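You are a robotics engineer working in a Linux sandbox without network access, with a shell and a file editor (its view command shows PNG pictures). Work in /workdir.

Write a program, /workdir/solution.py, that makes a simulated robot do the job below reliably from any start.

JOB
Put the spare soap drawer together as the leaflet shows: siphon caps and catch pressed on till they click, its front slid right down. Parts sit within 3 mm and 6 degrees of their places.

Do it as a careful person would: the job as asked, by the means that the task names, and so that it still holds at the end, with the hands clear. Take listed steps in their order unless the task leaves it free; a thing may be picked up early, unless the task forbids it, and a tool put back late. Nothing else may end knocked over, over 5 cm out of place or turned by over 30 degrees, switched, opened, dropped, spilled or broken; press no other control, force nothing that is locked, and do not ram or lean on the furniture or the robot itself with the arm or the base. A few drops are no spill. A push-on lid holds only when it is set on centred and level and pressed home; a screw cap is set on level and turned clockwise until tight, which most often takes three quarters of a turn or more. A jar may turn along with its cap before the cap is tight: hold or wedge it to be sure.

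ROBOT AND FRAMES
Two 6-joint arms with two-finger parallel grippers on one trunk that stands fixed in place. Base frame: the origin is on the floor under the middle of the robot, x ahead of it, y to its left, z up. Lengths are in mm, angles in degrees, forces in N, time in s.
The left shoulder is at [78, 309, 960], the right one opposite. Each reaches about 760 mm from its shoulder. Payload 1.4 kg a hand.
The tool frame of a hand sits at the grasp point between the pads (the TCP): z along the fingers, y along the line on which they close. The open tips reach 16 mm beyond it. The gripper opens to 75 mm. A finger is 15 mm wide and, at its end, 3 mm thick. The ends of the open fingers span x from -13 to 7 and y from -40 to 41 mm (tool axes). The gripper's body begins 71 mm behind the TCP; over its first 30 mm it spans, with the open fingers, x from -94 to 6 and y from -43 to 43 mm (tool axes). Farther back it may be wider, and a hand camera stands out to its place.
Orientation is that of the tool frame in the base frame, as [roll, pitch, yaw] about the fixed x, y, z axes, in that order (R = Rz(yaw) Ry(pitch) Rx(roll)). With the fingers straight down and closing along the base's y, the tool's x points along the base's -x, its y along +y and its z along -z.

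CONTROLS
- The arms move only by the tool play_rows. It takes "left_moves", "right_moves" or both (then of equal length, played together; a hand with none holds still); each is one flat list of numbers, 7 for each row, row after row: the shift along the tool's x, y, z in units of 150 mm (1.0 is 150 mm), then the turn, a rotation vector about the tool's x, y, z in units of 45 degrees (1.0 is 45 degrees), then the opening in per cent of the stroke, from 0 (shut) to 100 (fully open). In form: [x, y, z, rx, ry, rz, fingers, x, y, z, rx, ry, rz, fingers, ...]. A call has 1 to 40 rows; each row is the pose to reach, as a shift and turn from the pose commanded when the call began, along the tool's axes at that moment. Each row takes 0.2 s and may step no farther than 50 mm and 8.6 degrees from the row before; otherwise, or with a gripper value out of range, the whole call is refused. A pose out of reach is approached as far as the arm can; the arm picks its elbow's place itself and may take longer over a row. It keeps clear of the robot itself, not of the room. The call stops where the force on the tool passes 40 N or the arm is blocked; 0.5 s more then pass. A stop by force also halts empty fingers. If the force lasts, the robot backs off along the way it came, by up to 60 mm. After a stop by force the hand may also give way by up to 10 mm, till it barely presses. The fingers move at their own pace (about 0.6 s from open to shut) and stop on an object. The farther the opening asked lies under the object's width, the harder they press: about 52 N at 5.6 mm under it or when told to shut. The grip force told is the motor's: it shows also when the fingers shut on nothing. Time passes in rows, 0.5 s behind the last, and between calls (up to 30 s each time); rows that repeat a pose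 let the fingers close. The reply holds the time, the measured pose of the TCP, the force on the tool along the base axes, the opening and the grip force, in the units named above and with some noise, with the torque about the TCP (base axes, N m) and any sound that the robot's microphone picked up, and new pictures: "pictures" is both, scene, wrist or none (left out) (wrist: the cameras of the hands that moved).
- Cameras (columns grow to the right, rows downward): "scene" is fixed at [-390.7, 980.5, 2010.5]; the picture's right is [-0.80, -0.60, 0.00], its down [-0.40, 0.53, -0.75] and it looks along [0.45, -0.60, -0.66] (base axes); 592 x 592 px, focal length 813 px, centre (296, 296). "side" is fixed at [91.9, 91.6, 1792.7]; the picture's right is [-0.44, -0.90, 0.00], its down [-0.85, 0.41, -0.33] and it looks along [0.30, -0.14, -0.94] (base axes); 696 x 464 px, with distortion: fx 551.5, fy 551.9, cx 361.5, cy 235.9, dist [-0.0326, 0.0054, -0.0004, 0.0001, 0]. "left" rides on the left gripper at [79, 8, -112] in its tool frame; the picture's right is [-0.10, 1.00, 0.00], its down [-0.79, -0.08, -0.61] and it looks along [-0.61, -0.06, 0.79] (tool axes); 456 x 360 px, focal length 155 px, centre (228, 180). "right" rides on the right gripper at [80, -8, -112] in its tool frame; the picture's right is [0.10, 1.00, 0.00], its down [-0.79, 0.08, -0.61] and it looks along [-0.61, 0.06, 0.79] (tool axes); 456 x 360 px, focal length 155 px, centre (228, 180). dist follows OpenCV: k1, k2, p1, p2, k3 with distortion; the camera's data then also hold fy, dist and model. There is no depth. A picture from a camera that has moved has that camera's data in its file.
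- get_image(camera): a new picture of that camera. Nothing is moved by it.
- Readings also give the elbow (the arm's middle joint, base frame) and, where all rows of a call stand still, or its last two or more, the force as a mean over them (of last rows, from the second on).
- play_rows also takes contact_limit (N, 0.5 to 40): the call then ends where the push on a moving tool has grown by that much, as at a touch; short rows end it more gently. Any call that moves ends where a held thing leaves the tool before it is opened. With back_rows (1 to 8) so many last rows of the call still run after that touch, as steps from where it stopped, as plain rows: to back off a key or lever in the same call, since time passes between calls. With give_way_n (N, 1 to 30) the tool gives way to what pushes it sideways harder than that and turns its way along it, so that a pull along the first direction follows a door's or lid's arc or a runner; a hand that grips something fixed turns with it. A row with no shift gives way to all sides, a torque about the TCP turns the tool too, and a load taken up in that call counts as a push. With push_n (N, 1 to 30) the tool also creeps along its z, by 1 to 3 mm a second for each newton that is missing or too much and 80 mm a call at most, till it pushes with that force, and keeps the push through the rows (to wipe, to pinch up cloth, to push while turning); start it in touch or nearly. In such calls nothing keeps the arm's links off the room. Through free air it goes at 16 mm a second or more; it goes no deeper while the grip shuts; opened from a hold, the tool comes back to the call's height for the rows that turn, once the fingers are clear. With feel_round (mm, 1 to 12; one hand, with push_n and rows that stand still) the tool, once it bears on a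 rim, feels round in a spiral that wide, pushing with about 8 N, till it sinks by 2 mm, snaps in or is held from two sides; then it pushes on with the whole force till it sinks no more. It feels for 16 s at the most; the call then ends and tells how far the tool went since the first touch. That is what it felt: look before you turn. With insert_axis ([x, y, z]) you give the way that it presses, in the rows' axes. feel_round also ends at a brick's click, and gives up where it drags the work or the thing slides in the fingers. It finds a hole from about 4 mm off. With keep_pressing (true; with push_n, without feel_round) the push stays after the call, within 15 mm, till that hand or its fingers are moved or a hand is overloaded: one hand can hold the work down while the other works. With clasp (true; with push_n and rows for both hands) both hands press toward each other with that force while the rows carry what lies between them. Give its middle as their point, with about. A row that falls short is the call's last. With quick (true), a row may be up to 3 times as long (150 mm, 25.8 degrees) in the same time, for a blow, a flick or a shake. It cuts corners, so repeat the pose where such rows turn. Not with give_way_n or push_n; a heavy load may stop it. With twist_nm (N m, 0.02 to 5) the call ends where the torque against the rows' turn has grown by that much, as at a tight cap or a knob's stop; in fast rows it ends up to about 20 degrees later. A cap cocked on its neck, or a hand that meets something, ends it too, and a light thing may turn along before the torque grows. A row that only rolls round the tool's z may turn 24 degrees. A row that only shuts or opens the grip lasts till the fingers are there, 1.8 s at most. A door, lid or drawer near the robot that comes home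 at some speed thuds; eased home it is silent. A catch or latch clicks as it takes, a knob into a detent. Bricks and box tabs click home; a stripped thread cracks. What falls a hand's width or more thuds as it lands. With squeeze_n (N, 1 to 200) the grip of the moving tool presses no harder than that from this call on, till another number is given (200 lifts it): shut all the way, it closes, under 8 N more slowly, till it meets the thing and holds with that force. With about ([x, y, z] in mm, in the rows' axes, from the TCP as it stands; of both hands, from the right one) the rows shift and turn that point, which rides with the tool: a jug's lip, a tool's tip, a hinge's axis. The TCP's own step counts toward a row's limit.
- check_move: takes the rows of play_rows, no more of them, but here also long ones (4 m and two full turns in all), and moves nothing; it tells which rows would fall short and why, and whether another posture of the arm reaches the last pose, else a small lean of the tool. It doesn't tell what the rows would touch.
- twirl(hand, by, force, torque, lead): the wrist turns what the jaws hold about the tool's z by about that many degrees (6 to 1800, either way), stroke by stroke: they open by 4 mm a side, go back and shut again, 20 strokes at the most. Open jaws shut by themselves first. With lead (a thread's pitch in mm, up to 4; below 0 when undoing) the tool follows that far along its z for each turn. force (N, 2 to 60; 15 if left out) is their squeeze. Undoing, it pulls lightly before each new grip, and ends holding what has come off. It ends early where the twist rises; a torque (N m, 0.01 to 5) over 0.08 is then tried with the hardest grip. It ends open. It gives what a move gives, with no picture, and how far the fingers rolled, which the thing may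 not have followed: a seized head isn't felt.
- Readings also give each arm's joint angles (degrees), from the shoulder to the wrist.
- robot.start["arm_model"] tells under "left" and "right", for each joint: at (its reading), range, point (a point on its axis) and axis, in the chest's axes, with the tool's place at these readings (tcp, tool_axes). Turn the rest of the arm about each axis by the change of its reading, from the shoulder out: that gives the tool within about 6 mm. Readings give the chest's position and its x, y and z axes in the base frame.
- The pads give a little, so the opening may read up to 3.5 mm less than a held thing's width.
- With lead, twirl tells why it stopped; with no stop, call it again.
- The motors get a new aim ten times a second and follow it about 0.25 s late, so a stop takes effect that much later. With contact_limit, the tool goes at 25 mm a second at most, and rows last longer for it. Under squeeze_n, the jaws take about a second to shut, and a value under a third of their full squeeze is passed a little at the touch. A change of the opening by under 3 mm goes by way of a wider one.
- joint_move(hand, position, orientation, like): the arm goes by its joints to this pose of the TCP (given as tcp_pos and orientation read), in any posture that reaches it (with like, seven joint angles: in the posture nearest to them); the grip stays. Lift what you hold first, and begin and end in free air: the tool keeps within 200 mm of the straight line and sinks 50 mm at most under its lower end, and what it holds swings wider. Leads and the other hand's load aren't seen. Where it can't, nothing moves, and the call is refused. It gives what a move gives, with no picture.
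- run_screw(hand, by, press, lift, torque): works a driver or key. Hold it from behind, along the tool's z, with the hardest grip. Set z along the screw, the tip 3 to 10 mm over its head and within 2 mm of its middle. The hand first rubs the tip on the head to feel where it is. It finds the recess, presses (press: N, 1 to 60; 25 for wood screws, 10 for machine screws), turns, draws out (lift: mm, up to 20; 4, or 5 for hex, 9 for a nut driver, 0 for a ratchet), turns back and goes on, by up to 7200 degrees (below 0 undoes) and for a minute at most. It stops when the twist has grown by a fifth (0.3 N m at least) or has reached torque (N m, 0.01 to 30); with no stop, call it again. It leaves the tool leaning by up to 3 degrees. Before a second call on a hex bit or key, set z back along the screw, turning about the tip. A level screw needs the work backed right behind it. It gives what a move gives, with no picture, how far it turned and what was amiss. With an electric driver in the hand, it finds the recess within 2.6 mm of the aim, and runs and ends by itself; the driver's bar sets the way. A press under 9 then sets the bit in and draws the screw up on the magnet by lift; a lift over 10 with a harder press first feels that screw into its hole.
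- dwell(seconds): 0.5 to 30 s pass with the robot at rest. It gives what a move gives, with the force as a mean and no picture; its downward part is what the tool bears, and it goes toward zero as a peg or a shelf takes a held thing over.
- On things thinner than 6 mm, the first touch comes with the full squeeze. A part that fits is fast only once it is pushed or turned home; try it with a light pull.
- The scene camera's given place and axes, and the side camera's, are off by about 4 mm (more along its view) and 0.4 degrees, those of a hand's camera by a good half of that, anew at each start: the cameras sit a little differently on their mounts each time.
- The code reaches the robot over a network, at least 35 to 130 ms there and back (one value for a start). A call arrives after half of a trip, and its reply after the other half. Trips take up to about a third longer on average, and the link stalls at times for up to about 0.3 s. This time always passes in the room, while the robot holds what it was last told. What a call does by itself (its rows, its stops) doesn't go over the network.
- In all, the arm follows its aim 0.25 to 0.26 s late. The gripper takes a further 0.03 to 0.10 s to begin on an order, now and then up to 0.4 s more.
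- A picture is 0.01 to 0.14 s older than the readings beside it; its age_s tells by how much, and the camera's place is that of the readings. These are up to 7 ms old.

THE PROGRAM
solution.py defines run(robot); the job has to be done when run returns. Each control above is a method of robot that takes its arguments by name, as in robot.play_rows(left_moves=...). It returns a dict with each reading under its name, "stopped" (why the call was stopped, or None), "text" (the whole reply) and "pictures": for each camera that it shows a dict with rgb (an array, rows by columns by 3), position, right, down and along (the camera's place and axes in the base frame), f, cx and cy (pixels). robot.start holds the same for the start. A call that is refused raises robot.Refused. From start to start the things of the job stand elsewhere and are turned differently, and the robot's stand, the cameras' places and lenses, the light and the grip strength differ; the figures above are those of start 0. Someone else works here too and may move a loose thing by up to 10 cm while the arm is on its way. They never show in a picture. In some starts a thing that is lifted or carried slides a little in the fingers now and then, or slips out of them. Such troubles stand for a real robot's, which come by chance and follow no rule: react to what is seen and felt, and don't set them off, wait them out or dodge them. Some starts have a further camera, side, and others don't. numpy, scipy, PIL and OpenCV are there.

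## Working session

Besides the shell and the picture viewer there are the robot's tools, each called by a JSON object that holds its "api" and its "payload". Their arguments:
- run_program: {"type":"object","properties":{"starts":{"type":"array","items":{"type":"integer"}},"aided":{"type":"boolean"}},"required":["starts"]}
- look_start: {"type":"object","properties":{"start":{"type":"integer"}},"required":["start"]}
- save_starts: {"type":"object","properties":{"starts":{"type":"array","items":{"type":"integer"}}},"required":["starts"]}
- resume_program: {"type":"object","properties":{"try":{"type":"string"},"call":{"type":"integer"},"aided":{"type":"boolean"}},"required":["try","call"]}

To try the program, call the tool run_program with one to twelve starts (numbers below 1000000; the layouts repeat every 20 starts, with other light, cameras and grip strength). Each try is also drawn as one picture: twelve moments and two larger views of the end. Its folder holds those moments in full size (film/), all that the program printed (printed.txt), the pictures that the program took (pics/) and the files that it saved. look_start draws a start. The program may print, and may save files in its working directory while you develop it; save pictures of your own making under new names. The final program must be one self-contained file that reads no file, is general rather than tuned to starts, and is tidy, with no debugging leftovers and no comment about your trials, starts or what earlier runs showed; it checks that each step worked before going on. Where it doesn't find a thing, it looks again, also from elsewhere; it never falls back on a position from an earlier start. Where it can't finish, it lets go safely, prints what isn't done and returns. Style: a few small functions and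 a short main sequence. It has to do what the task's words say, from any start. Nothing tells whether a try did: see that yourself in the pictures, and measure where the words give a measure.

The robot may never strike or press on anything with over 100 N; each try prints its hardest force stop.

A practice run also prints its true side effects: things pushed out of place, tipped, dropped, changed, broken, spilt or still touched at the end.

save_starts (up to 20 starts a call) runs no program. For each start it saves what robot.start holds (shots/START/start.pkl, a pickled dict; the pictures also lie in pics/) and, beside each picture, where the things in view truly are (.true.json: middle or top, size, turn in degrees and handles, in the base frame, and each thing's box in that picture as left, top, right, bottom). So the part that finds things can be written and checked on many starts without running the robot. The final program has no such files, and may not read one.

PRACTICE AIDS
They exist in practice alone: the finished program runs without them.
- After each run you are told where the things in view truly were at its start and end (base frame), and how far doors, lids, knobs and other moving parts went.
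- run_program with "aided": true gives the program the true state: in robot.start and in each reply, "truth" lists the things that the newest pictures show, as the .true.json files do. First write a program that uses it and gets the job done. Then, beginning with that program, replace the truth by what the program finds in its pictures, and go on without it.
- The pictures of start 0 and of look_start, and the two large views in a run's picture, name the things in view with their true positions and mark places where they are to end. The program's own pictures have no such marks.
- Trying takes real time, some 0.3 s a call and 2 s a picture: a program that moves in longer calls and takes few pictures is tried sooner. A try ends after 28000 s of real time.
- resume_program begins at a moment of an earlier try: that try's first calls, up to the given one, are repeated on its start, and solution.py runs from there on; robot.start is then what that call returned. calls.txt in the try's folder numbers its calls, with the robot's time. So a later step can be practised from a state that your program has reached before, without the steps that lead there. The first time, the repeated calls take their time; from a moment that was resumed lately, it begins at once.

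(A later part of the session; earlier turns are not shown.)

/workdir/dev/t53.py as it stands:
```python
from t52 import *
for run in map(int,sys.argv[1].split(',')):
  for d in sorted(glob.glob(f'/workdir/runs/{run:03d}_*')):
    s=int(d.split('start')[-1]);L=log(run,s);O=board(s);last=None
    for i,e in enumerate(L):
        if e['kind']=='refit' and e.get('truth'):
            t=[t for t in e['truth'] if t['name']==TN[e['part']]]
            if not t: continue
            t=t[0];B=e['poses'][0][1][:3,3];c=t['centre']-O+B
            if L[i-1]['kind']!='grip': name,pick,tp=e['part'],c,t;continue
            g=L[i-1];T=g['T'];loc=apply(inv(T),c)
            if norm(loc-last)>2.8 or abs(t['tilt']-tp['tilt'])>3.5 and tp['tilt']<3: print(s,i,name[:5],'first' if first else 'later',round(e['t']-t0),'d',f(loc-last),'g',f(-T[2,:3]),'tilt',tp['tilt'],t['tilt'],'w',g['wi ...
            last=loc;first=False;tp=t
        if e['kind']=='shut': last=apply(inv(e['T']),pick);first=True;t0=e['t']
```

{"api": "run_program", "payload": {"starts": [1002,1004,1007,1009], "aided": true}}

```text
start 1002: the program ran to its end; ended at 908 s after 527 calls; force stops 0; side effects: none; picture: runs/016_start1002/film.png
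truly, at the start (base frame, mm): softener cover middle [262.0, 68.0, 741.0], turned 81.0 degrees; liquid flap middle [435.0, 120.0, 767.0], turned -90.0 degrees; lint comb middle [435.0, 195.0, 767.0], turned -90.0 degrees; drawer front middle [383.0, -377.0, 769.0], turned 98.0 degrees; blue siphon cap middle [455.0, -280.0, 764.0], turned -90.0 degrees; green siphon cap middle [390.0, -280.0, 764.0], turned -90.0 degrees; release catch middle [317.0, -280.0, 739.0], turned 144.0 degrees; spare soap drawer middle [385.0, -72.0, 762.0], turned -90.0 degrees; dark work board middle [385.0, -80.0, 734.0], turned -90.0 degrees; drawer leaflet middle [658.0, -27.0, 853.0], turned -88.0 degrees
truly, at the end (base frame, mm): softener cover middle [423.0, -134.0, 790.0], turned -90.0 degrees; liquid flap middle [359.0, -101.0, 771.0], turned -90.0 degrees; lint comb middle [358.0, 19.0, 771.0], turned -90.0 degrees; drawer front middle [387.0, -208.0, 770.0], turned -90.0 degrees; blue siphon cap middle [423.0, -105.0, 772.0], turned -72.0 degrees; green siphon cap middle [422.0, -20.0, 772.0], turned -7.0 degrees; release catch middle [422.0, 32.0, 794.0], turned -89.0 degrees; spare soap drawer middle [386.0, -72.0, 762.0], turned -90.0 degrees; dark work board middle [385.0, -80.0, 734.0], turned -90.0 degrees

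start 1004: the program ran to its end; ended at 999 s after 602 calls; force stops 0; side effects: none; picture: runs/016_start1004/film.png
truly, at the start (base frame, mm): softener cover middle [335.0, 277.0, 740.0], turned -64.0 degrees; liquid flap middle [385.0, 120.0, 767.0], turned -90.0 degrees; lint comb middle [385.0, 195.0, 767.0], turned -90.0 degrees; drawer front middle [335.0, -364.0, 769.0], turned -90.0 degrees; blue siphon cap middle [405.0, -280.0, 764.0], turned -90.0 degrees; green siphon cap middle [340.0, -280.0, 764.0], turned -90.0 degrees; release catch middle [295.0, -274.0, 739.0], turned 143.0 degrees; spare soap drawer middle [335.0, -72.0, 762.0], turned -90.0 degrees; dark work board middle [335.0, -80.0, 734.0], turned -90.0 degrees; drawer leaflet middle [613.0, -57.0, 853.0], turned -80.0 degrees
truly, at the end (base frame, mm): softener cover middle [373.0, -136.0, 790.0], turned -90.0 degrees; liquid flap middle [308.0, -101.0, 771.0], turned -90.0 degrees; lint comb middle [309.0, 19.0, 771.0], turned -90.0 degrees; drawer front middle [336.0, -209.0, 770.0], turned -90.0 degrees; blue siphon cap middle [372.0, -106.0, 772.0], turned -64.0 degrees; green siphon cap middle [372.0, -21.0, 772.0], turned -59.0 degrees; release catch middle [372.0, 32.0, 794.0], turned -90.0 degrees; spare soap drawer middle [335.0, -72.0, 762.0], turned -90.0 degrees; dark work board middle [335.0, -80.0, 734.0], turned -90.0 degrees

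start 1007: the program ran to its end; ended at 950 s after 577 calls; force stops 0; side effects: none; picture: runs/016_start1007/film.png
truly, at the start (base frame, mm): softener cover middle [468.0, 407.0, 741.0], turned 165.0 degrees; liquid flap middle [435.0, 270.0, 767.0], turned -90.0 degrees; lint comb middle [435.0, 345.0, 767.0], turned -90.0 degrees; drawer front middle [391.0, -230.0, 769.0], turned -147.0 degrees; blue siphon cap middle [455.0, -130.0, 764.0], turned -90.0 degrees; green siphon cap middle [390.0, -130.0, 764.0], turned -90.0 degrees; release catch middle [315.0, -137.0, 739.0], turned -90.0 degrees; spare soap drawer middle [385.0, 78.0, 762.0], turned -90.0 degrees; dark work board middle [385.0, 70.0, 734.0], turned -90.0 degrees; drawer leaflet middle [661.0, 62.0, 853.0], turned -85.0 degrees
truly, at the end (base frame, mm): softener cover middle [423.0, 16.0, 790.0], turned -90.0 degrees; liquid flap middle [359.0, 50.0, 771.0], turned -90.0 degrees; lint comb middle [358.0, 170.0, 771.0], turned -90.0 degrees; drawer front middle [387.0, -57.0, 770.0], turned -90.0 degrees; blue siphon cap middle [423.0, 46.0, 772.0], turned -65.0 degrees; green siphon cap middle [422.0, 131.0, 772.0], turned -73.0 degrees; release catch middle [422.0, 183.0, 794.0], turned -91.0 degrees; spare soap drawer middle [386.0, 79.0, 762.0], turned -90.0 degrees; dark work board middle [385.0, 70.0, 734.0], turned -90.0 degrees

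start 1009: the program ran to its end; ended at 938 s after 555 calls; force stops 0; side effects: none; picture: runs/016_start1009/film.png
truly, at the start (base frame, mm): softener cover middle [352.0, 304.0, 742.0], turned 100.0 degrees; liquid flap middle [435.0, 170.0, 767.0], turned -90.0 degrees; lint comb middle [435.0, 245.0, 767.0], turned -90.0 degrees; drawer front middle [385.0, -314.0, 769.0], turned -90.0 degrees; blue siphon cap middle [455.0, -230.0, 764.0], turned -90.0 degrees; green siphon cap middle [390.0, -230.0, 764.0], turned -90.0 degrees; release catch middle [308.0, -252.0, 739.0], turned -107.0 degrees; spare soap drawer middle [385.0, -22.0, 762.0], turned -90.0 degrees; dark work board middle [385.0, -30.0, 734.0], turned -90.0 degrees; drawer leaflet middle [626.0, -58.0, 853.0], turned -90.0 degrees
truly, at the end (base frame, mm): softener cover middle [423.0, -86.0, 790.0], turned -90.0 degrees; liquid flap middle [360.0, -52.0, 771.0], turned -90.0 degrees; lint comb middle [360.0, 68.0, 771.0], turned -90.0 degrees; drawer front middle [386.0, -159.0, 770.0], turned -90.0 degrees; blue siphon cap middle [423.0, -56.0, 772.0], turned -72.0 degrees; green siphon cap middle [423.0, 29.0, 772.0], turned -57.0 degrees; release catch middle [423.0, 81.0, 794.0], turned -90.0 degrees
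```

```bash
cd /workdir/dev; python lg.py 16; python t52.py 16; python t53.py 16
```

```text
== start 1002 t 908 cpu 145
 <3 board 0.71> F11green:0.74t4 F12blue :0.78 F14catch:0.87 F15front:0.90 F24cover:0.93t12
#27 green r4: s96:2.5*
#106 blue  r3: s175:0.1*
#184 cover r5: s255:0.1
#264 comb l3: s346:0.1
#355 flap l4: s440:0.4
#449 catch r4: U467[-1.2 1.4 -2.8] s509:-3.1*
#518 front r5 STOP: r545:0.54
#559 front r5: s639:-0.4
== start 1004 t 999 cpu 183
 <3 board 0.89> F11green:0.72 F12blue :0.76 F14catch:0.93 F15front:0.85 F24cover:0.98t6
#27 green r3: s109:-0.0*
#119 blue  r3: s187:-1.9*
#196 cover l8: s273:0.0
#283 comb l3: s350:1.5
#359 flap l4: s442:0.1
#451 catch r4: U476[-1.6 1.1 -3.7] TROUBLE477 the hand is caught on something F490catch:0.93
#493 catch r7: U511[-1.0 1.8 -3.0] TROUBLE512 the hand is caught on something F525catch:0.92
#528 catch r10: U551[-1.0 2.8 -2.5] TROUBLE552 the hand is caught on something F565catch:0.95
#568 catch r12: s627:-2.2*
#636 front r5: r668:0.55 G677[-1.5 5.8 -1.5] s693:54.6 s732:0.9
== start 1007 t 950 cpu 154
 <3 board 0.76> F11green:0.75 F12blue :0.79 F14catch:0.89 F15front:0.81 F24cover:0.92t10
#27 green l5: s108:0.4*
#117 blue  r4: s211:0.3*
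#221 cover l4 STOP:
#268 cover l4: s359:-0.7
#369 comb l3: s444:-0.7
#452 flap l3: s526:-0.7
#535 catch l7: s605:-0.9*
#613 front r5: s689:0.1
== start 1009 t 938 cpu 162
 <3 board 0.79> F11green:0.73 F12blue :0.79 F14catch:0.64 F15front:0.74 F24cover:0.97t7
#27 green r4: s107:-0.8*
#117 blue  r3: s191:0.3*
#201 cover l7: r205:0.37 TROUBLE206 it is not where it was F218cover:0.95
#221 cover l7: s292:8.1 s338:-0.4
#348 comb l3: s426:-0.5
#435 flap l4: s513:0.8
#522 catch r8: s587:-0.4*
#596 front r5: s674:1.2
pick cap 16 mean [-0.6 1.3 -0.4 0.7] sd [1.2 0.9 0.6 1.4] max [3.8 3.4 1.9 4.6]
pick cover 10 mean [0.7 -0.0 -0.5 -0.4] sd [1.5 0.7 0.7 1.1] max [4.0 1.1 2.2 2.1]
pick comb 8 mean [0.1 0.3 0.1 0.1] sd [0.1 0.1 0.5 0.0] max [0.2 0.5 1.1 0.2]
pick flap 8 mean [-0.1 0.1 -0.1 0.1] sd [0.1 0.1 0.4 0.0] max [0.2 0.2 0.7 0.2]
pick catch 14 mean [0.1 0.9 -0.1 0.2] sd [0.3 0.3 0.5 0.1] max [0.9 1.5 1.2 0.2]
pick front 10 mean [-1.1 -0.0 -0.1 0.5] sd [0.3 0.4 0.6 0.2] max [1.8 0.7 0.9 0.8]
held cap 16 mean [0.8 0.7 -0.4 -0.5] sd [1.3 0.6 0.5 1.6] max [3.3 1.9 1.7 4.9]
held cover 10 mean [0.9 -0.4 0.7 -0.3] sd [0.7 0.6 0.3 0.7] max [1.6 1.3 1.6 1.8]
held comb 8 mean [0.6 0.9 0.0 0.1] sd [1.0 0.4 0.4 0.3] max [2.0 1.4 0.8 0.5]
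held flap 8 mean [0.3 0.8 -0.3 0.1] sd [0.5 0.4 0.4 0.3] max [1.1 1.4 0.7 0.6]
held catch 8 mean [2.1 0.3 -0.2 -0.2] sd [0.8 0.5 0.8 0.7] max [3.5 1.0 1.3 1.7]
held front 10 mean [-1.2 0.7 0.0 -0.2] sd [1.4 1.1 0.4 0.4] max [5.3 3.7 0.7 0.7]
1002 476 catch err [2.7 -0.5 -0.4] [-1.7] slip [-1.7 -0.2 0.1] wide [1.0 5.7 0.8] [0.81 0.42]
1002 492 catch err [2.5 -0.4 -0.1] [-0.5] slip [-1.9 -0.2 -0.1] wide [-0.4 4.9 -0.8] [0.85 0.42]
1004 613 catch err [3.5 0.8 -1.2] [0.3] slip [-0.5 0.4 0.0] wide [-1.7 2.1 -0.6] [0.90 0.86]
1004 668 front err [-5.3 3.7 -0.4] [-0.7] slip [-1.3 0.8 -1.0] wide [-1.5 5.9 -2.1] [0.55 0.59]
1004 678 front err [-0.8 0.9 -0.0] [-0.5] slip [-1.5 5.8 -1.5] wide [-1.5 5.8 -1.5] [0.59 0.65]
1002 58 green first 9 d [-0.1 0.8 -2.1] g [0.1 0.0 1.0] tilt 0 5 w 10.6 est [0.1 0.1 0.0]
1004 152 blue  first 8 d [1.5 -0.1 -2.7] g [0.1 0.0 1.0] tilt 0 1 w 10.6 est [-0.4 -0.3 0.3]
1004 668 front first 7 d [0.5 -0.7 5.9] g [0.1 0.0 1.0] tilt 0 2 w 15.2 est [-1.3 0.8 -1.0]
1007 66 green first 8 d [-1.6 -0.3 -2.4] g [0.4 -0.0 0.9] tilt 0 1 w 10.4 est [0.7 -0.0 0.1]
1007 252 cover first 9 d [-0.4 -3.6 0.8] g [0.1 -0.0 1.0] tilt 11 1 w 5.2 est [0.0 0.7 -0.0]
```

{"api": "run_program", "payload": {"starts": [1000,1003,1008,1010,1011,1016,1017,1018,1019,1021,1025,1033], "aided": true}}

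```text
start 1000: the program ran to its end; ended at 395 s after 184 calls; force stops 0; side effects: none; picture: runs/017_start1000/film.png
truly, at the start (base frame, mm): softener cover middle [441.0, 189.0, 751.0], turned -112.0 degrees; liquid flap middle [535.0, 120.0, 767.0], turned -90.0 degrees; lint comb middle [535.0, 195.0, 767.0], turned -90.0 degrees; drawer front middle [478.0, -385.0, 769.0], turned 46.0 degrees; blue siphon cap middle [534.0, -294.0, 764.0], turned 83.0 degrees; green siphon cap middle [490.0, -280.0, 764.0], turned -90.0 degrees; release catch middle [415.0, -286.0, 739.0], turned -90.0 degrees
truly, at the end (base frame, mm): softener cover middle [441.0, 189.0, 751.0], turned -112.0 degrees; liquid flap middle [535.0, 120.0, 767.0], turned -90.0 degrees; lint comb middle [535.0, 195.0, 767.0], turned -90.0 degrees; drawer front middle [478.0, -385.0, 769.0], turned 46.0 degrees; blue siphon cap middle [499.0, -303.0, 740.0], turned 118.0 degrees; green siphon cap middle [522.0, -20.0, 772.0], turned -55.0 degrees; release catch middle [415.0, -286.0, 739.0], turned -90.0 degrees
Stopped: no grasp brings it to its place. Not fitted: blue cap, cover, comb, flap, catch, front

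start 1003: the program ran to its end; ended at 891 s after 552 calls; force stops 0; side effects: none; picture: runs/017_start1003/film.png
truly, at the start (base frame, mm): softener cover middle [234.0, 383.0, 744.0], turned -128.0 degrees; liquid flap middle [385.0, 270.0, 767.0], turned -90.0 degrees; lint comb middle [385.0, 345.0, 767.0], turned -90.0 degrees; drawer front middle [348.0, -230.0, 769.0], turned -55.0 degrees; blue siphon cap middle [405.0, -130.0, 764.0], turned -90.0 degrees; green siphon cap middle [340.0, -130.0, 764.0], turned -90.0 degrees; release catch middle [273.0, -117.0, 739.0], turned -84.0 degrees; spare soap drawer middle [335.0, 79.0, 762.0], turned -90.0 degrees; dark work board middle [335.0, 70.0, 734.0], turned -90.0 degrees; drawer leaflet middle [608.0, 159.0, 853.0], turned -95.0 degrees
truly, at the end (base frame, mm): softener cover middle [373.0, 15.0, 790.0], turned -90.0 degrees; liquid flap middle [309.0, 50.0, 771.0], turned -90.0 degrees; lint comb middle [308.0, 171.0, 771.0], turned -90.0 degrees; drawer front middle [336.0, -58.0, 770.0], turned -90.0 degrees; blue siphon cap middle [372.0, 45.0, 772.0], turned -81.0 degrees; green siphon cap middle [372.0, 130.0, 772.0], turned -59.0 degrees; release catch middle [372.0, 183.0, 794.0], turned -89.0 degrees; spare soap drawer middle [335.0, 79.0, 762.0], turned -90.0 degrees; dark work board middle [335.0, 70.0, 734.0], turned -90.0 degrees

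start 1008: the program ran to its end; ended at 859 s after 526 calls; force stops 0; side effects: none; picture: runs/017_start1008/film.png
truly, at the start (base frame, mm): softener cover middle [236.0, 14.0, 734.0], turned 90.0 degrees; liquid flap middle [435.0, 170.0, 767.0], turned -90.0 degrees; lint comb middle [435.0, 245.0, 767.0], turned -90.0 degrees; drawer front middle [385.0, -314.0, 769.0], turned -90.0 degrees; blue siphon cap middle [455.0, -230.0, 764.0], turned -90.0 degrees; green siphon cap middle [390.0, -230.0, 764.0], turned -90.0 degrees; release catch middle [315.0, -237.0, 739.0], turned -90.0 degrees; spare soap drawer middle [385.0, -22.0, 762.0], turned -90.0 degrees; dark work board middle [385.0, -30.0, 734.0], turned -90.0 degrees; drawer leaflet middle [662.0, -91.0, 853.0], turned -103.0 degrees
truly, at the end (base frame, mm): softener cover middle [423.0, -84.0, 790.0], turned -90.0 degrees; liquid flap middle [360.0, -50.0, 771.0], turned -90.0 degrees; lint comb middle [359.0, 70.0, 771.0], turned -90.0 degrees; drawer front middle [387.0, -158.0, 770.0], turned -90.0 degrees; blue siphon cap middle [423.0, -55.0, 772.0], turned -68.0 degrees; green siphon cap middle [423.0, 30.0, 772.0], turned -56.0 degrees; release catch middle [423.0, 83.0, 794.0], turned -89.0 degrees

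start 1010: the program ran to its end; ended at 1148 s after 633 calls; force stops 0; side effects: none; picture: runs/017_start1010/film.png
truly, at the start (base frame, mm): softener cover middle [432.0, 218.0, 740.0], turned -22.0 degrees; liquid flap middle [485.0, 70.0, 767.0], turned -90.0 degrees; lint comb middle [485.0, 145.0, 767.0], turned -90.0 degrees; drawer front middle [435.0, -414.0, 769.0], turned -90.0 degrees; blue siphon cap middle [505.0, -330.0, 764.0], turned -90.0 degrees; green siphon cap middle [412.0, -334.0, 764.0], turned -76.0 degrees; release catch middle [365.0, -337.0, 739.0], turned -90.0 degrees
truly, at the end (base frame, mm): softener cover middle [433.0, 220.0, 740.0], turned -21.0 degrees; liquid flap middle [485.0, 70.0, 767.0], turned -90.0 degrees; lint comb middle [485.0, 145.0, 767.0], turned -90.0 degrees; drawer front middle [435.0, -414.0, 769.0], turned -90.0 degrees; blue siphon cap middle [475.0, -154.0, 772.0], turned -69.0 degrees; green siphon cap middle [474.0, -69.0, 772.0], turned -45.0 degrees; release catch middle [365.0, -336.0, 739.0], turned -90.0 degrees; spare soap drawer middle [438.0, -121.0, 762.0], turned -90.0 degrees; dark work board middle [435.0, -130.0, 734.0], turned -90.0 degrees
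Stopped: the cover would not go into its place. Not fitted: cover, comb, flap, catch, front

start 1011: the program ran to its end; ended at 931 s after 568 calls; force stops 0; side effects: none; picture: runs/017_start1011/film.png
truly, at the start (base frame, mm): softener cover middle [270.0, 316.0, 747.0], turned -74.0 degrees; liquid flap middle [385.0, 220.0, 767.0], turned -90.0 degrees; lint comb middle [385.0, 295.0, 767.0], turned -90.0 degrees; drawer front middle [342.0, -264.0, 769.0], turned 96.0 degrees; blue siphon cap middle [405.0, -180.0, 764.0], turned -90.0 degrees; green siphon cap middle [340.0, -180.0, 764.0], turned -90.0 degrees; release catch middle [278.0, -176.0, 739.0], turned 171.0 degrees; spare soap drawer middle [335.0, 28.0, 762.0], turned -90.0 degrees; dark work board middle [335.0, 20.0, 734.0], turned -90.0 degrees; drawer leaflet middle [597.0, -96.0, 853.0], turned -95.0 degrees
truly, at the end (base frame, mm): softener cover middle [373.0, -34.0, 790.0], turned -90.0 degrees; liquid flap middle [309.0, -1.0, 771.0], turned -90.0 degrees; lint comb middle [308.0, 120.0, 771.0], turned -90.0 degrees; drawer front middle [336.0, -108.0, 770.0], turned -90.0 degrees; blue siphon cap middle [372.0, -5.0, 772.0], turned -65.0 degrees; green siphon cap middle [372.0, 80.0, 772.0], turned -70.0 degrees; release catch middle [373.0, 132.0, 794.0], turned -84.0 degrees

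start 1016: the program ran to its end; ended at 978 s after 610 calls; force stops 0; side effects: none; picture: runs/017_start1016/film.png
truly, at the start (base frame, mm): softener cover middle [230.0, 265.0, 749.0], turned -110.0 degrees; liquid flap middle [385.0, 220.0, 767.0], turned -90.0 degrees; lint comb middle [385.0, 295.0, 767.0], turned -90.0 degrees; drawer front middle [325.0, -283.0, 769.0], turned 89.0 degrees; blue siphon cap middle [405.0, -180.0, 764.0], turned -90.0 degrees; green siphon cap middle [340.0, -180.0, 764.0], turned -90.0 degrees; release catch middle [265.0, -187.0, 739.0], turned -90.0 degrees; spare soap drawer middle [335.0, 28.0, 762.0], turned -90.0 degrees; dark work board middle [335.0, 20.0, 734.0], turned -90.0 degrees; drawer leaflet middle [586.0, -56.0, 853.0], turned -95.0 degrees
truly, at the end (base frame, mm): softener cover middle [372.0, -33.0, 790.0], turned -90.0 degrees; liquid flap middle [310.0, 0.0, 771.0], turned -90.0 degrees; lint comb middle [308.0, 120.0, 771.0], turned -90.0 degrees; drawer front middle [337.0, -108.0, 770.0], turned -90.0 degrees; blue siphon cap middle [373.0, -5.0, 772.0], turned -75.0 degrees; green siphon cap middle [372.0, 80.0, 772.0], turned -57.0 degrees; release catch middle [372.0, 133.0, 794.0], turned -93.0 degrees; spare soap drawer middle [336.0, 29.0, 762.0], turned -90.0 degrees

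start 1017: the program ran to its end; ended at 840 s after 517 calls; force stops 0; side effects: none; picture: runs/017_start1017/film.png
truly, at the start (base frame, mm): softener cover middle [344.0, 293.0, 750.0], turned -99.0 degrees; liquid flap middle [435.0, 220.0, 767.0], turned -90.0 degrees; lint comb middle [435.0, 295.0, 767.0], turned -90.0 degrees; drawer front middle [385.0, -264.0, 769.0], turned -90.0 degrees; blue siphon cap middle [455.0, -180.0, 764.0], turned -90.0 degrees; green siphon cap middle [363.0, -174.0, 764.0], turned 24.0 degrees; release catch middle [315.0, -186.0, 739.0], turned -90.0 degrees
truly, at the end (base frame, mm): softener cover middle [423.0, -34.0, 790.0], turned -90.0 degrees; liquid flap middle [360.0, 0.0, 771.0], turned -90.0 degrees; lint comb middle [359.0, 120.0, 771.0], turned -90.0 degrees; drawer front middle [386.0, -108.0, 770.0], turned -90.0 degrees; blue siphon cap middle [422.0, -4.0, 772.0], turned -67.0 degrees; green siphon cap middle [422.0, 81.0, 772.0], turned 40.0 degrees; release catch middle [422.0, 133.0, 794.0], turned -91.0 degrees

start 1018: the program ran to its end; ended at 813 s after 510 calls; force stops 0; side effects: none; picture: runs/017_start1018/film.png
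truly, at the start (base frame, mm): softener cover middle [403.0, 223.0, 739.0], turned -10.0 degrees; liquid flap middle [385.0, 70.0, 767.0], turned -90.0 degrees; lint comb middle [385.0, 145.0, 767.0], turned -90.0 degrees; drawer front middle [335.0, -414.0, 769.0], turned -90.0 degrees; blue siphon cap middle [405.0, -330.0, 764.0], turned -90.0 degrees; green siphon cap middle [340.0, -330.0, 764.0], turned -90.0 degrees; release catch middle [265.0, -337.0, 739.0], turned -90.0 degrees; spare soap drawer middle [335.0, -122.0, 762.0], turned -90.0 degrees; dark work board middle [335.0, -130.0, 734.0], turned -90.0 degrees; drawer leaflet middle [604.0, -56.0, 853.0], turned -93.0 degrees
truly, at the end (base frame, mm): softener cover middle [373.0, -186.0, 790.0], turned -90.0 degrees; liquid flap middle [309.0, -151.0, 771.0], turned -90.0 degrees; lint comb middle [308.0, -31.0, 771.0], turned -90.0 degrees; drawer front middle [335.0, -259.0, 770.0], turned -90.0 degrees; blue siphon cap middle [372.0, -156.0, 772.0], turned -50.0 degrees; green siphon cap middle [372.0, -71.0, 772.0], turned -51.0 degrees; release catch middle [372.0, -18.0, 794.0], turned -91.0 degrees; spare soap drawer middle [335.0, -122.0, 762.0], turned -90.0 degrees; dark work board middle [335.0, -130.0, 734.0], turned -90.0 degrees

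start 1019: the program ran to its end; ended at 1219 s after 700 calls; force stops 0; side effects: none; picture: runs/017_start1019/film.png
truly, at the start (base frame, mm): softener cover middle [282.0, 140.0, 750.0], turned -121.0 degrees; liquid flap middle [435.0, 120.0, 767.0], turned -90.0 degrees; lint comb middle [435.0, 195.0, 767.0], turned -90.0 degrees; drawer front middle [402.0, -378.0, 769.0], turned -58.0 degrees; blue siphon cap middle [455.0, -280.0, 764.0], turned -90.0 degrees; green siphon cap middle [390.0, -280.0, 764.0], turned -90.0 degrees; release catch middle [352.0, -262.0, 739.0], turned 108.0 degrees; spare soap drawer middle [385.0, -72.0, 762.0], turned -90.0 degrees; dark work board middle [385.0, -80.0, 734.0], turned -90.0 degrees; drawer leaflet middle [656.0, -23.0, 853.0], turned -96.0 degrees
truly, at the end (base frame, mm): softener cover middle [424.0, -137.0, 790.0], turned -90.0 degrees; liquid flap middle [361.0, -102.0, 771.0], turned -90.0 degrees; lint comb middle [360.0, 18.0, 771.0], turned -90.0 degrees; drawer front middle [388.0, -210.0, 770.0], turned -90.0 degrees; blue siphon cap middle [423.0, -107.0, 772.0], turned -64.0 degrees; green siphon cap middle [423.0, -22.0, 772.0], turned -57.0 degrees; release catch middle [423.0, 31.0, 794.0], turned -89.0 degrees; spare soap drawer middle [387.0, -73.0, 762.0], turned -90.0 degrees; dark work board middle [385.0, -80.0, 734.0], turned -90.0 degrees

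start 1021: the program ran to its end; ended at 1523 s after 928 calls; force stops 0; side effects: none; picture: runs/017_start1021/film.png
truly, at the start (base frame, mm): softener cover middle [267.0, 222.0, 743.0], turned 70.0 degrees; liquid flap middle [435.0, 120.0, 767.0], turned -90.0 degrees; lint comb middle [435.0, 195.0, 767.0], turned -90.0 degrees; drawer front middle [385.0, -364.0, 769.0], turned -90.0 degrees; blue siphon cap middle [455.0, -280.0, 764.0], turned -90.0 degrees; green siphon cap middle [390.0, -280.0, 764.0], turned -90.0 degrees; release catch middle [344.0, -295.0, 739.0], turned 113.0 degrees; spare soap drawer middle [385.0, -72.0, 762.0], turned -90.0 degrees; dark work board middle [385.0, -80.0, 734.0], turned -90.0 degrees; drawer leaflet middle [628.0, -117.0, 853.0], turned -92.0 degrees
truly, at the end (base frame, mm): softener cover middle [423.0, -137.0, 790.0], turned -90.0 degrees; liquid flap middle [360.0, -103.0, 771.0], turned -90.0 degrees; lint comb middle [360.0, 18.0, 771.0], turned -90.0 degrees; drawer front middle [386.0, -210.0, 770.0], turned -90.0 degrees; blue siphon cap middle [423.0, -107.0, 772.0], turned -60.0 degrees; green siphon cap middle [423.0, -22.0, 772.0], turned -70.0 degrees; release catch middle [423.0, 31.0, 794.0], turned -90.0 degrees; spare soap drawer middle [386.0, -73.0, 762.0], turned -90.0 degrees; dark work board middle [385.0, -80.0, 734.0], turned -90.0 degrees

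start 1025: the program ran to its end; ended at 994 s after 618 calls; force stops 0; side effects: none; picture: runs/017_start1025/film.png
truly, at the start (base frame, mm): softener cover middle [504.0, 384.0, 734.0], turned 163.0 degrees; liquid flap middle [485.0, 220.0, 767.0], turned -90.0 degrees; lint comb middle [485.0, 295.0, 767.0], turned -90.0 degrees; drawer front middle [435.0, -264.0, 769.0], turned -90.0 degrees; blue siphon cap middle [488.0, -200.0, 764.0], turned -48.0 degrees; green siphon cap middle [440.0, -180.0, 764.0], turned -90.0 degrees; release catch middle [365.0, -187.0, 739.0], turned -90.0 degrees
truly, at the end (base frame, mm): softener cover middle [473.0, -35.0, 790.0], turned -90.0 degrees; liquid flap middle [410.0, 0.0, 771.0], turned -90.0 degrees; lint comb middle [409.0, 119.0, 771.0], turned -90.0 degrees; drawer front middle [436.0, -108.0, 770.0], turned -90.0 degrees; blue siphon cap middle [472.0, -5.0, 772.0], turned -36.0 degrees; green siphon cap middle [472.0, 80.0, 772.0], turned -64.0 degrees; release catch middle [472.0, 132.0, 794.0], turned -89.0 degrees

start 1033: the program ran to its end; ended at 210 s after 77 calls; force stops 0; side effects: none; picture: runs/017_start1033/film.png
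truly, at the start (base frame, mm): softener cover middle [522.0, 287.0, 740.0], turned 122.0 degrees; liquid flap middle [485.0, 120.0, 767.0], turned -90.0 degrees; lint comb middle [485.0, 195.0, 767.0], turned -90.0 degrees; drawer front middle [435.0, -364.0, 769.0], turned -90.0 degrees; blue siphon cap middle [505.0, -280.0, 764.0], turned -90.0 degrees; green siphon cap middle [440.0, -280.0, 764.0], turned -90.0 degrees; release catch middle [389.0, -288.0, 739.0], turned 29.0 degrees; spare soap drawer middle [435.0, -71.0, 762.0], turned -90.0 degrees; dark work board middle [435.0, -80.0, 734.0], turned -90.0 degrees
truly, at the end (base frame, mm): softener cover middle [522.0, 287.0, 740.0], turned 122.0 degrees; liquid flap middle [485.0, 120.0, 767.0], turned -90.0 degrees; lint comb middle [485.0, 195.0, 767.0], turned -90.0 degrees; drawer front middle [435.0, -364.0, 769.0], turned -90.0 degrees; blue siphon cap middle [505.0, -280.0, 764.0], turned -90.0 degrees; green siphon cap middle [491.0, -308.0, 739.0], turned -157.0 degrees; release catch middle [399.0, -323.0, 739.0], turned -6.0 degrees
Stopped: no grasp brings it to its place. Not fitted: green cap, blue cap, cover, comb, flap, catch, front
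```

```bash
cd /workdir/dev; python lg.py 17; python t53.py 17
```

```text
== start 1000 t 395 cpu 133
 <2 board 0.80> F10green:0.77 F11blue :0.81 F13catch:0.80 F14front:0.85 F23cover:0.94t7
#26 green r5: s103:0.0*
#113 blue  r4: U140[-2.7 -0.3 -3.8] TROUBLE141 the hand is caught on something F154blue :0.76
#157 blue  r4: U213[-1.7 -0.3 -3.5] TROUBLE214 the hand is caught on something (out of reach217) (out of reach219) F227blue :0.79t88
== start 1003 t 891 cpu 146
 <3 board 0.75> F11green:0.75 F12blue :0.74 F14catch:0.88 F15front:0.85 F24cover:0.91
#27 green l4: s108:0.6*
#116 blue  r4: s202:0.2*
#212 cover l8 STOP:
#268 cover l4: s344:-0.5
#354 comb l3: s430:-0.4
#438 flap l3: s513:-1.0
#522 catch l4: s579:-0.1*
#587 front r5: s661:0.3
== start 1008 t 859 cpu 144
 <2 board 0.82> F10green:0.79 F11blue :0.35 F12cover:0.96 F13catch:0.93 F14front:0.86 F32blue :0.79
#35 green r4: s109:-0.7*
#119 blue  r3: s183:-0.5*
#193 cover r8: s266:7.4 s295:-0.8
#304 comb l3: s377:0.5
#385 flap l4: s465:-0.6
#474 catch r7: s529:-2.0*
#538 front r5: s606:54.7 s646:0.1
== start 1010 t 1142 cpu 266
 <2 board 0.72> F10green:0.70 F11blue :0.67 F13catch:0.78 F14front:0.80 F23cover:0.94t8
#26 green r4: s100:-0.6*
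#110 blue  r4: s191:-1.0* r195:0.55
#200 cover r20: g246[0.8 -3.7 -0.6] g265[1.2 -4.8 -0.8] s287:29.8 g294[1.0 -4.6 -0.8] s309:29.4 g314[0.3 -3.8 -0.3] r315:0.52 s330:29.8 g338[1.3 -4.8 -0.8] s370:8.7 g376[1.3 -4.9 -0.7] U385[-2.9 -0.2 -2.0] TROUBLE386 the hand is caught on something F429cover:0.60t4
#432 cover r4: r447:0.53 TROUBLE455 the fingers missed it F467cover:0.72t5
#470 cover r5: r484:0.35 TROUBLE497 the fingers missed it F510cover:0.69t9
#513 cover r7: TROUBLE548 the fingers missed it F560cover:0.66t3
#563 cover r9: TROUBLE591 the fingers missed it F603cover:0.67t3
#606 cover r11: r610:0.50 r622:0.54 TROUBLE638 the fingers missed it F651cover:0.69t6
#654 cover r12: r668:0.30 TROUBLE678 the fingers missed it F690cover:0.67
#693 cover r10: r697:0.52 r707:0.49 TROUBLE722 the fingers missed it F734cover:0.74t5
#737 cover r14: r755:0.49 TROUBLE769 the fingers missed it
== start 1011 t 931 cpu 134
 <3 board 0.82> F11green:0.72 F12blue :0.74 F14catch:0.88 F15front:0.87 F24cover:0.94t7
#27 green r4: s109:0.3*
#119 blue  r3: s170:31.9 s192:32.2 s233:-0.9*
#243 cover l5: U295[0.8 -1.5 2.1] s322:-2.3
#332 comb l3: s412:0.4
#420 flap l3: s493:0.9
#502 catch l8: s563:-0.9*
#571 front r5 STOP:
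#614 front r5: s685:1.3
== start 1016 t 978 cpu 153
 <3 board 0.74> F11green:0.68 F12blue :0.69 F14catch:0.90 F15front:0.87 F24cover:0.95t20
#27 green r4: s115:-0.9*
#125 blue  r3: s204:-0.2*
#214 cover l15 STOP:
#263 cover l4: U314[-0.7 0.7 -2.7] s340:-1.1
#350 comb l3: s432:0.2
#440 flap l3: s518:-0.1
#527 catch l6: s590:-1.0*
#598 front r5 STOP:
#646 front r5: s719:1.1
== start 1017 t 840 cpu 126
 <3 board 0.80> F11green:0.63 F12blue :0.76 F14catch:0.84 F15front:0.89 F24cover:0.95t8
#27 green r5: U75[2.3 1.7 0.9] s101:0.5*
#111 blue  r4: s187:0.2*
#197 cover l5: L200[0.8 0.5][-0.6 0.4 0.4]!2 s275:-0.0
#284 comb l3: s373:-0.6
#381 flap l3: s464:-0.1
#473 catch l7: s540:-0.4*
#548 front r5: s627:0.4
== start 1018 t 813 cpu 124
 <3 board 0.72> F11green:0.72 F12blue :0.70 F14catch:0.84 F15front:0.81 F24cover:0.95t13
#27 green r3: s106:-1.2*
#116 blue  r3: s185:-1.8*
#194 cover l12: s272:-1.1
#282 comb l4: s352:-0.1
#361 flap r4: s440:-0.5
#448 catch r7: s507:7.7 s533:-2.0*
#542 front r5: s620:1.4
== start 1019 t 1219 cpu 236
 <2 board 0.58> <4 board 0.61> <6 board 0.56> <8 board 0.64> L15[0.5 0.6][-5.2 0.2 -0.7]!6 F16green:0.69 F17blue :0.65 F19catch:0.86 F20front:0.80 F29cover:0.71t15
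#32 green r4: s107:-0.7*
#117 blue  r3: s199:-0.8*
#209 cover l11: s280:7.9 s326:-0.3
#336 comb l3: s424:-0.2
#433 flap l4: s510:-1.0
#520 catch r4: r524:0.35 TROUBLE525 it is not where it was F538catch:0.81
#541 catch r4: U591[-1.4 -1.4 -4.3] TROUBLE592 the hand is caught on something F622catch:0.86
#625 catch r7: U667[1.5 1.7 3.6] TROUBLE668 the hand is caught on something F697catch:0.77
#700 catch r10: U744[1.2 0.5 2.2] s768:-2.0*
#777 front r5: r811:0.49 r821:0.52 s845:2.9
== start 1021 t 1523 cpu 177
 <3 board 0.76> F11green:0.73 F12blue :0.67 F14catch:0.85 F15front:0.77 F24cover:0.93t11
#27 green r4: s106:0.4*
#116 blue  r3: s192:-0.0*
#201 cover r8 STOP: G236[-0.2 4.6 -3.1]
#254 cover r4: G282[1.8 7.2 2.7] s323:-1.2
#331 comb l3: s415:-0.9
#424 flap l4: s498:6.8 s544:6.3 s584:7.2 U601[0.7 -0.1 3.2] s631:7.3 s676:6.2 U693[0.7 -1.1 2.7] s722:7.0 U739[-0.8 -0.3 -2.5] s745:57.0 s792:7.1 TROUBLE794 it does not go in F821flap:0.89
#824 flap l7: s927:0.4
#936 catch r7: U997[-1.1 -1.1 -2.6] s1008:-0.7*
#1017 front r5: s1093:0.7
== start 1025 t 994 cpu 145
 <3 board 0.80> F11green:0.73 F12blue :0.76 F14catch:0.93 F15front:0.79 F24cover:0.91
#27 green r7: s112:-0.5*
#122 blue  r4: s196:-0.3*
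#206 cover l4 STOP: L239[0.0 0.0][0.0 0.0 0.0]!6
#257 cover l8: s345:7.0 s390:-0.7
#400 comb l3: s481:-0.2
#489 flap l4: s581:-0.5
#590 catch l9: s652:-1.2*
#660 front r5: s733:1.9
== start 1033 t 210 cpu 105
 <3 board 0.83> F11green:0.78 F12blue :0.87 F14catch:0.86 F15front:0.83 F24cover:0.92t5
#27 green r4: U82[3.2 0.9 4.8] TROUBLE83 the hand is caught on something (out of reach86) F96green:0.75t86
1003 248 cover first 9 d [0.1 3.2 -1.7] g [-0.2 0.0 1.0] tilt 0 1 w 5.2 est [0.0 -0.3 0.1]
1003 302 cover first 11 d [1.1 -3.1 -0.3] g [0.1 -0.0 1.0] tilt 0 1 w 4.9 est [1.2 -0.1 -0.1]
1008 499 catch first 9 d [1.6 2.7 -2.5] g [0.3 -0.0 0.9] tilt 0 0 w 16.9 est [-1.5 0.5 0.2]
1010 148 blue  first 8 d [0.1 0.5 -3.0] g [0.2 -0.0 1.0] tilt 0 1 w 10.6 est [0.5 -0.5 0.4]
1010 247 cover first 9 d [-0.3 -4.4 -1.6] g [0.8 -0.0 0.6] tilt 8 0 w 28.7 est [0.8 -3.7 -0.6]
1010 393 cover later 180 d [0.7 0.3 -0.2] g [0.7 0.1 0.7] tilt 1 9 w 28.7 est [-0.2 -1.6 -1.1]
1011 534 catch first 9 d [-2.7 0.6 -2.1] g [0.2 0.0 1.0] tilt 0 1 w 39.8 est [-1.1 0.3 0.0]
1016 296 cover first 11 d [-1.7 -1.6 -2.0] g [0.1 -0.0 1.0] tilt 0 1 w 4.8 est [-0.2 0.3 -0.2]
1017 511 catch first 9 d [-2.7 -0.3 -2.2] g [0.4 -0.0 0.9] tilt 0 1 w 17.0 est [-0.2 0.1 0.1]
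1018 144 blue  first 8 d [1.2 0.5 -3.0] g [0.1 0.0 1.0] tilt 0 1 w 10.8 est [0.7 -0.3 0.3]
1019 730 catch first 10 d [0.6 0.6 -3.3] g [0.1 -0.0 1.0] tilt 0 2 w 17.1 est [0.2 -0.2 0.2]
1021 283 cover first 10 d [0.4 2.3 9.7] g [0.1 0.0 1.0] tilt 0 2 w 5.0 est [1.8 7.2 2.7]
1021 454 flap first 8 d [1.5 -0.2 5.1] g [0.2 -0.0 1.0] tilt 0 1 w 2.3 est [-0.7 0.1 -0.1]
1025 241 cover first 9 d [-0.7 3.1 0.8] g [0.1 -0.0 1.0] tilt 0 0 w 5.0 est [0.7 -0.2 -0.1]
1025 543 flap later 19 d [-2.0 -1.0 -1.8] g [0.2 0.0 1.0] tilt 0 0 w 2.4 est [0.0 -0.0 -0.0]
```

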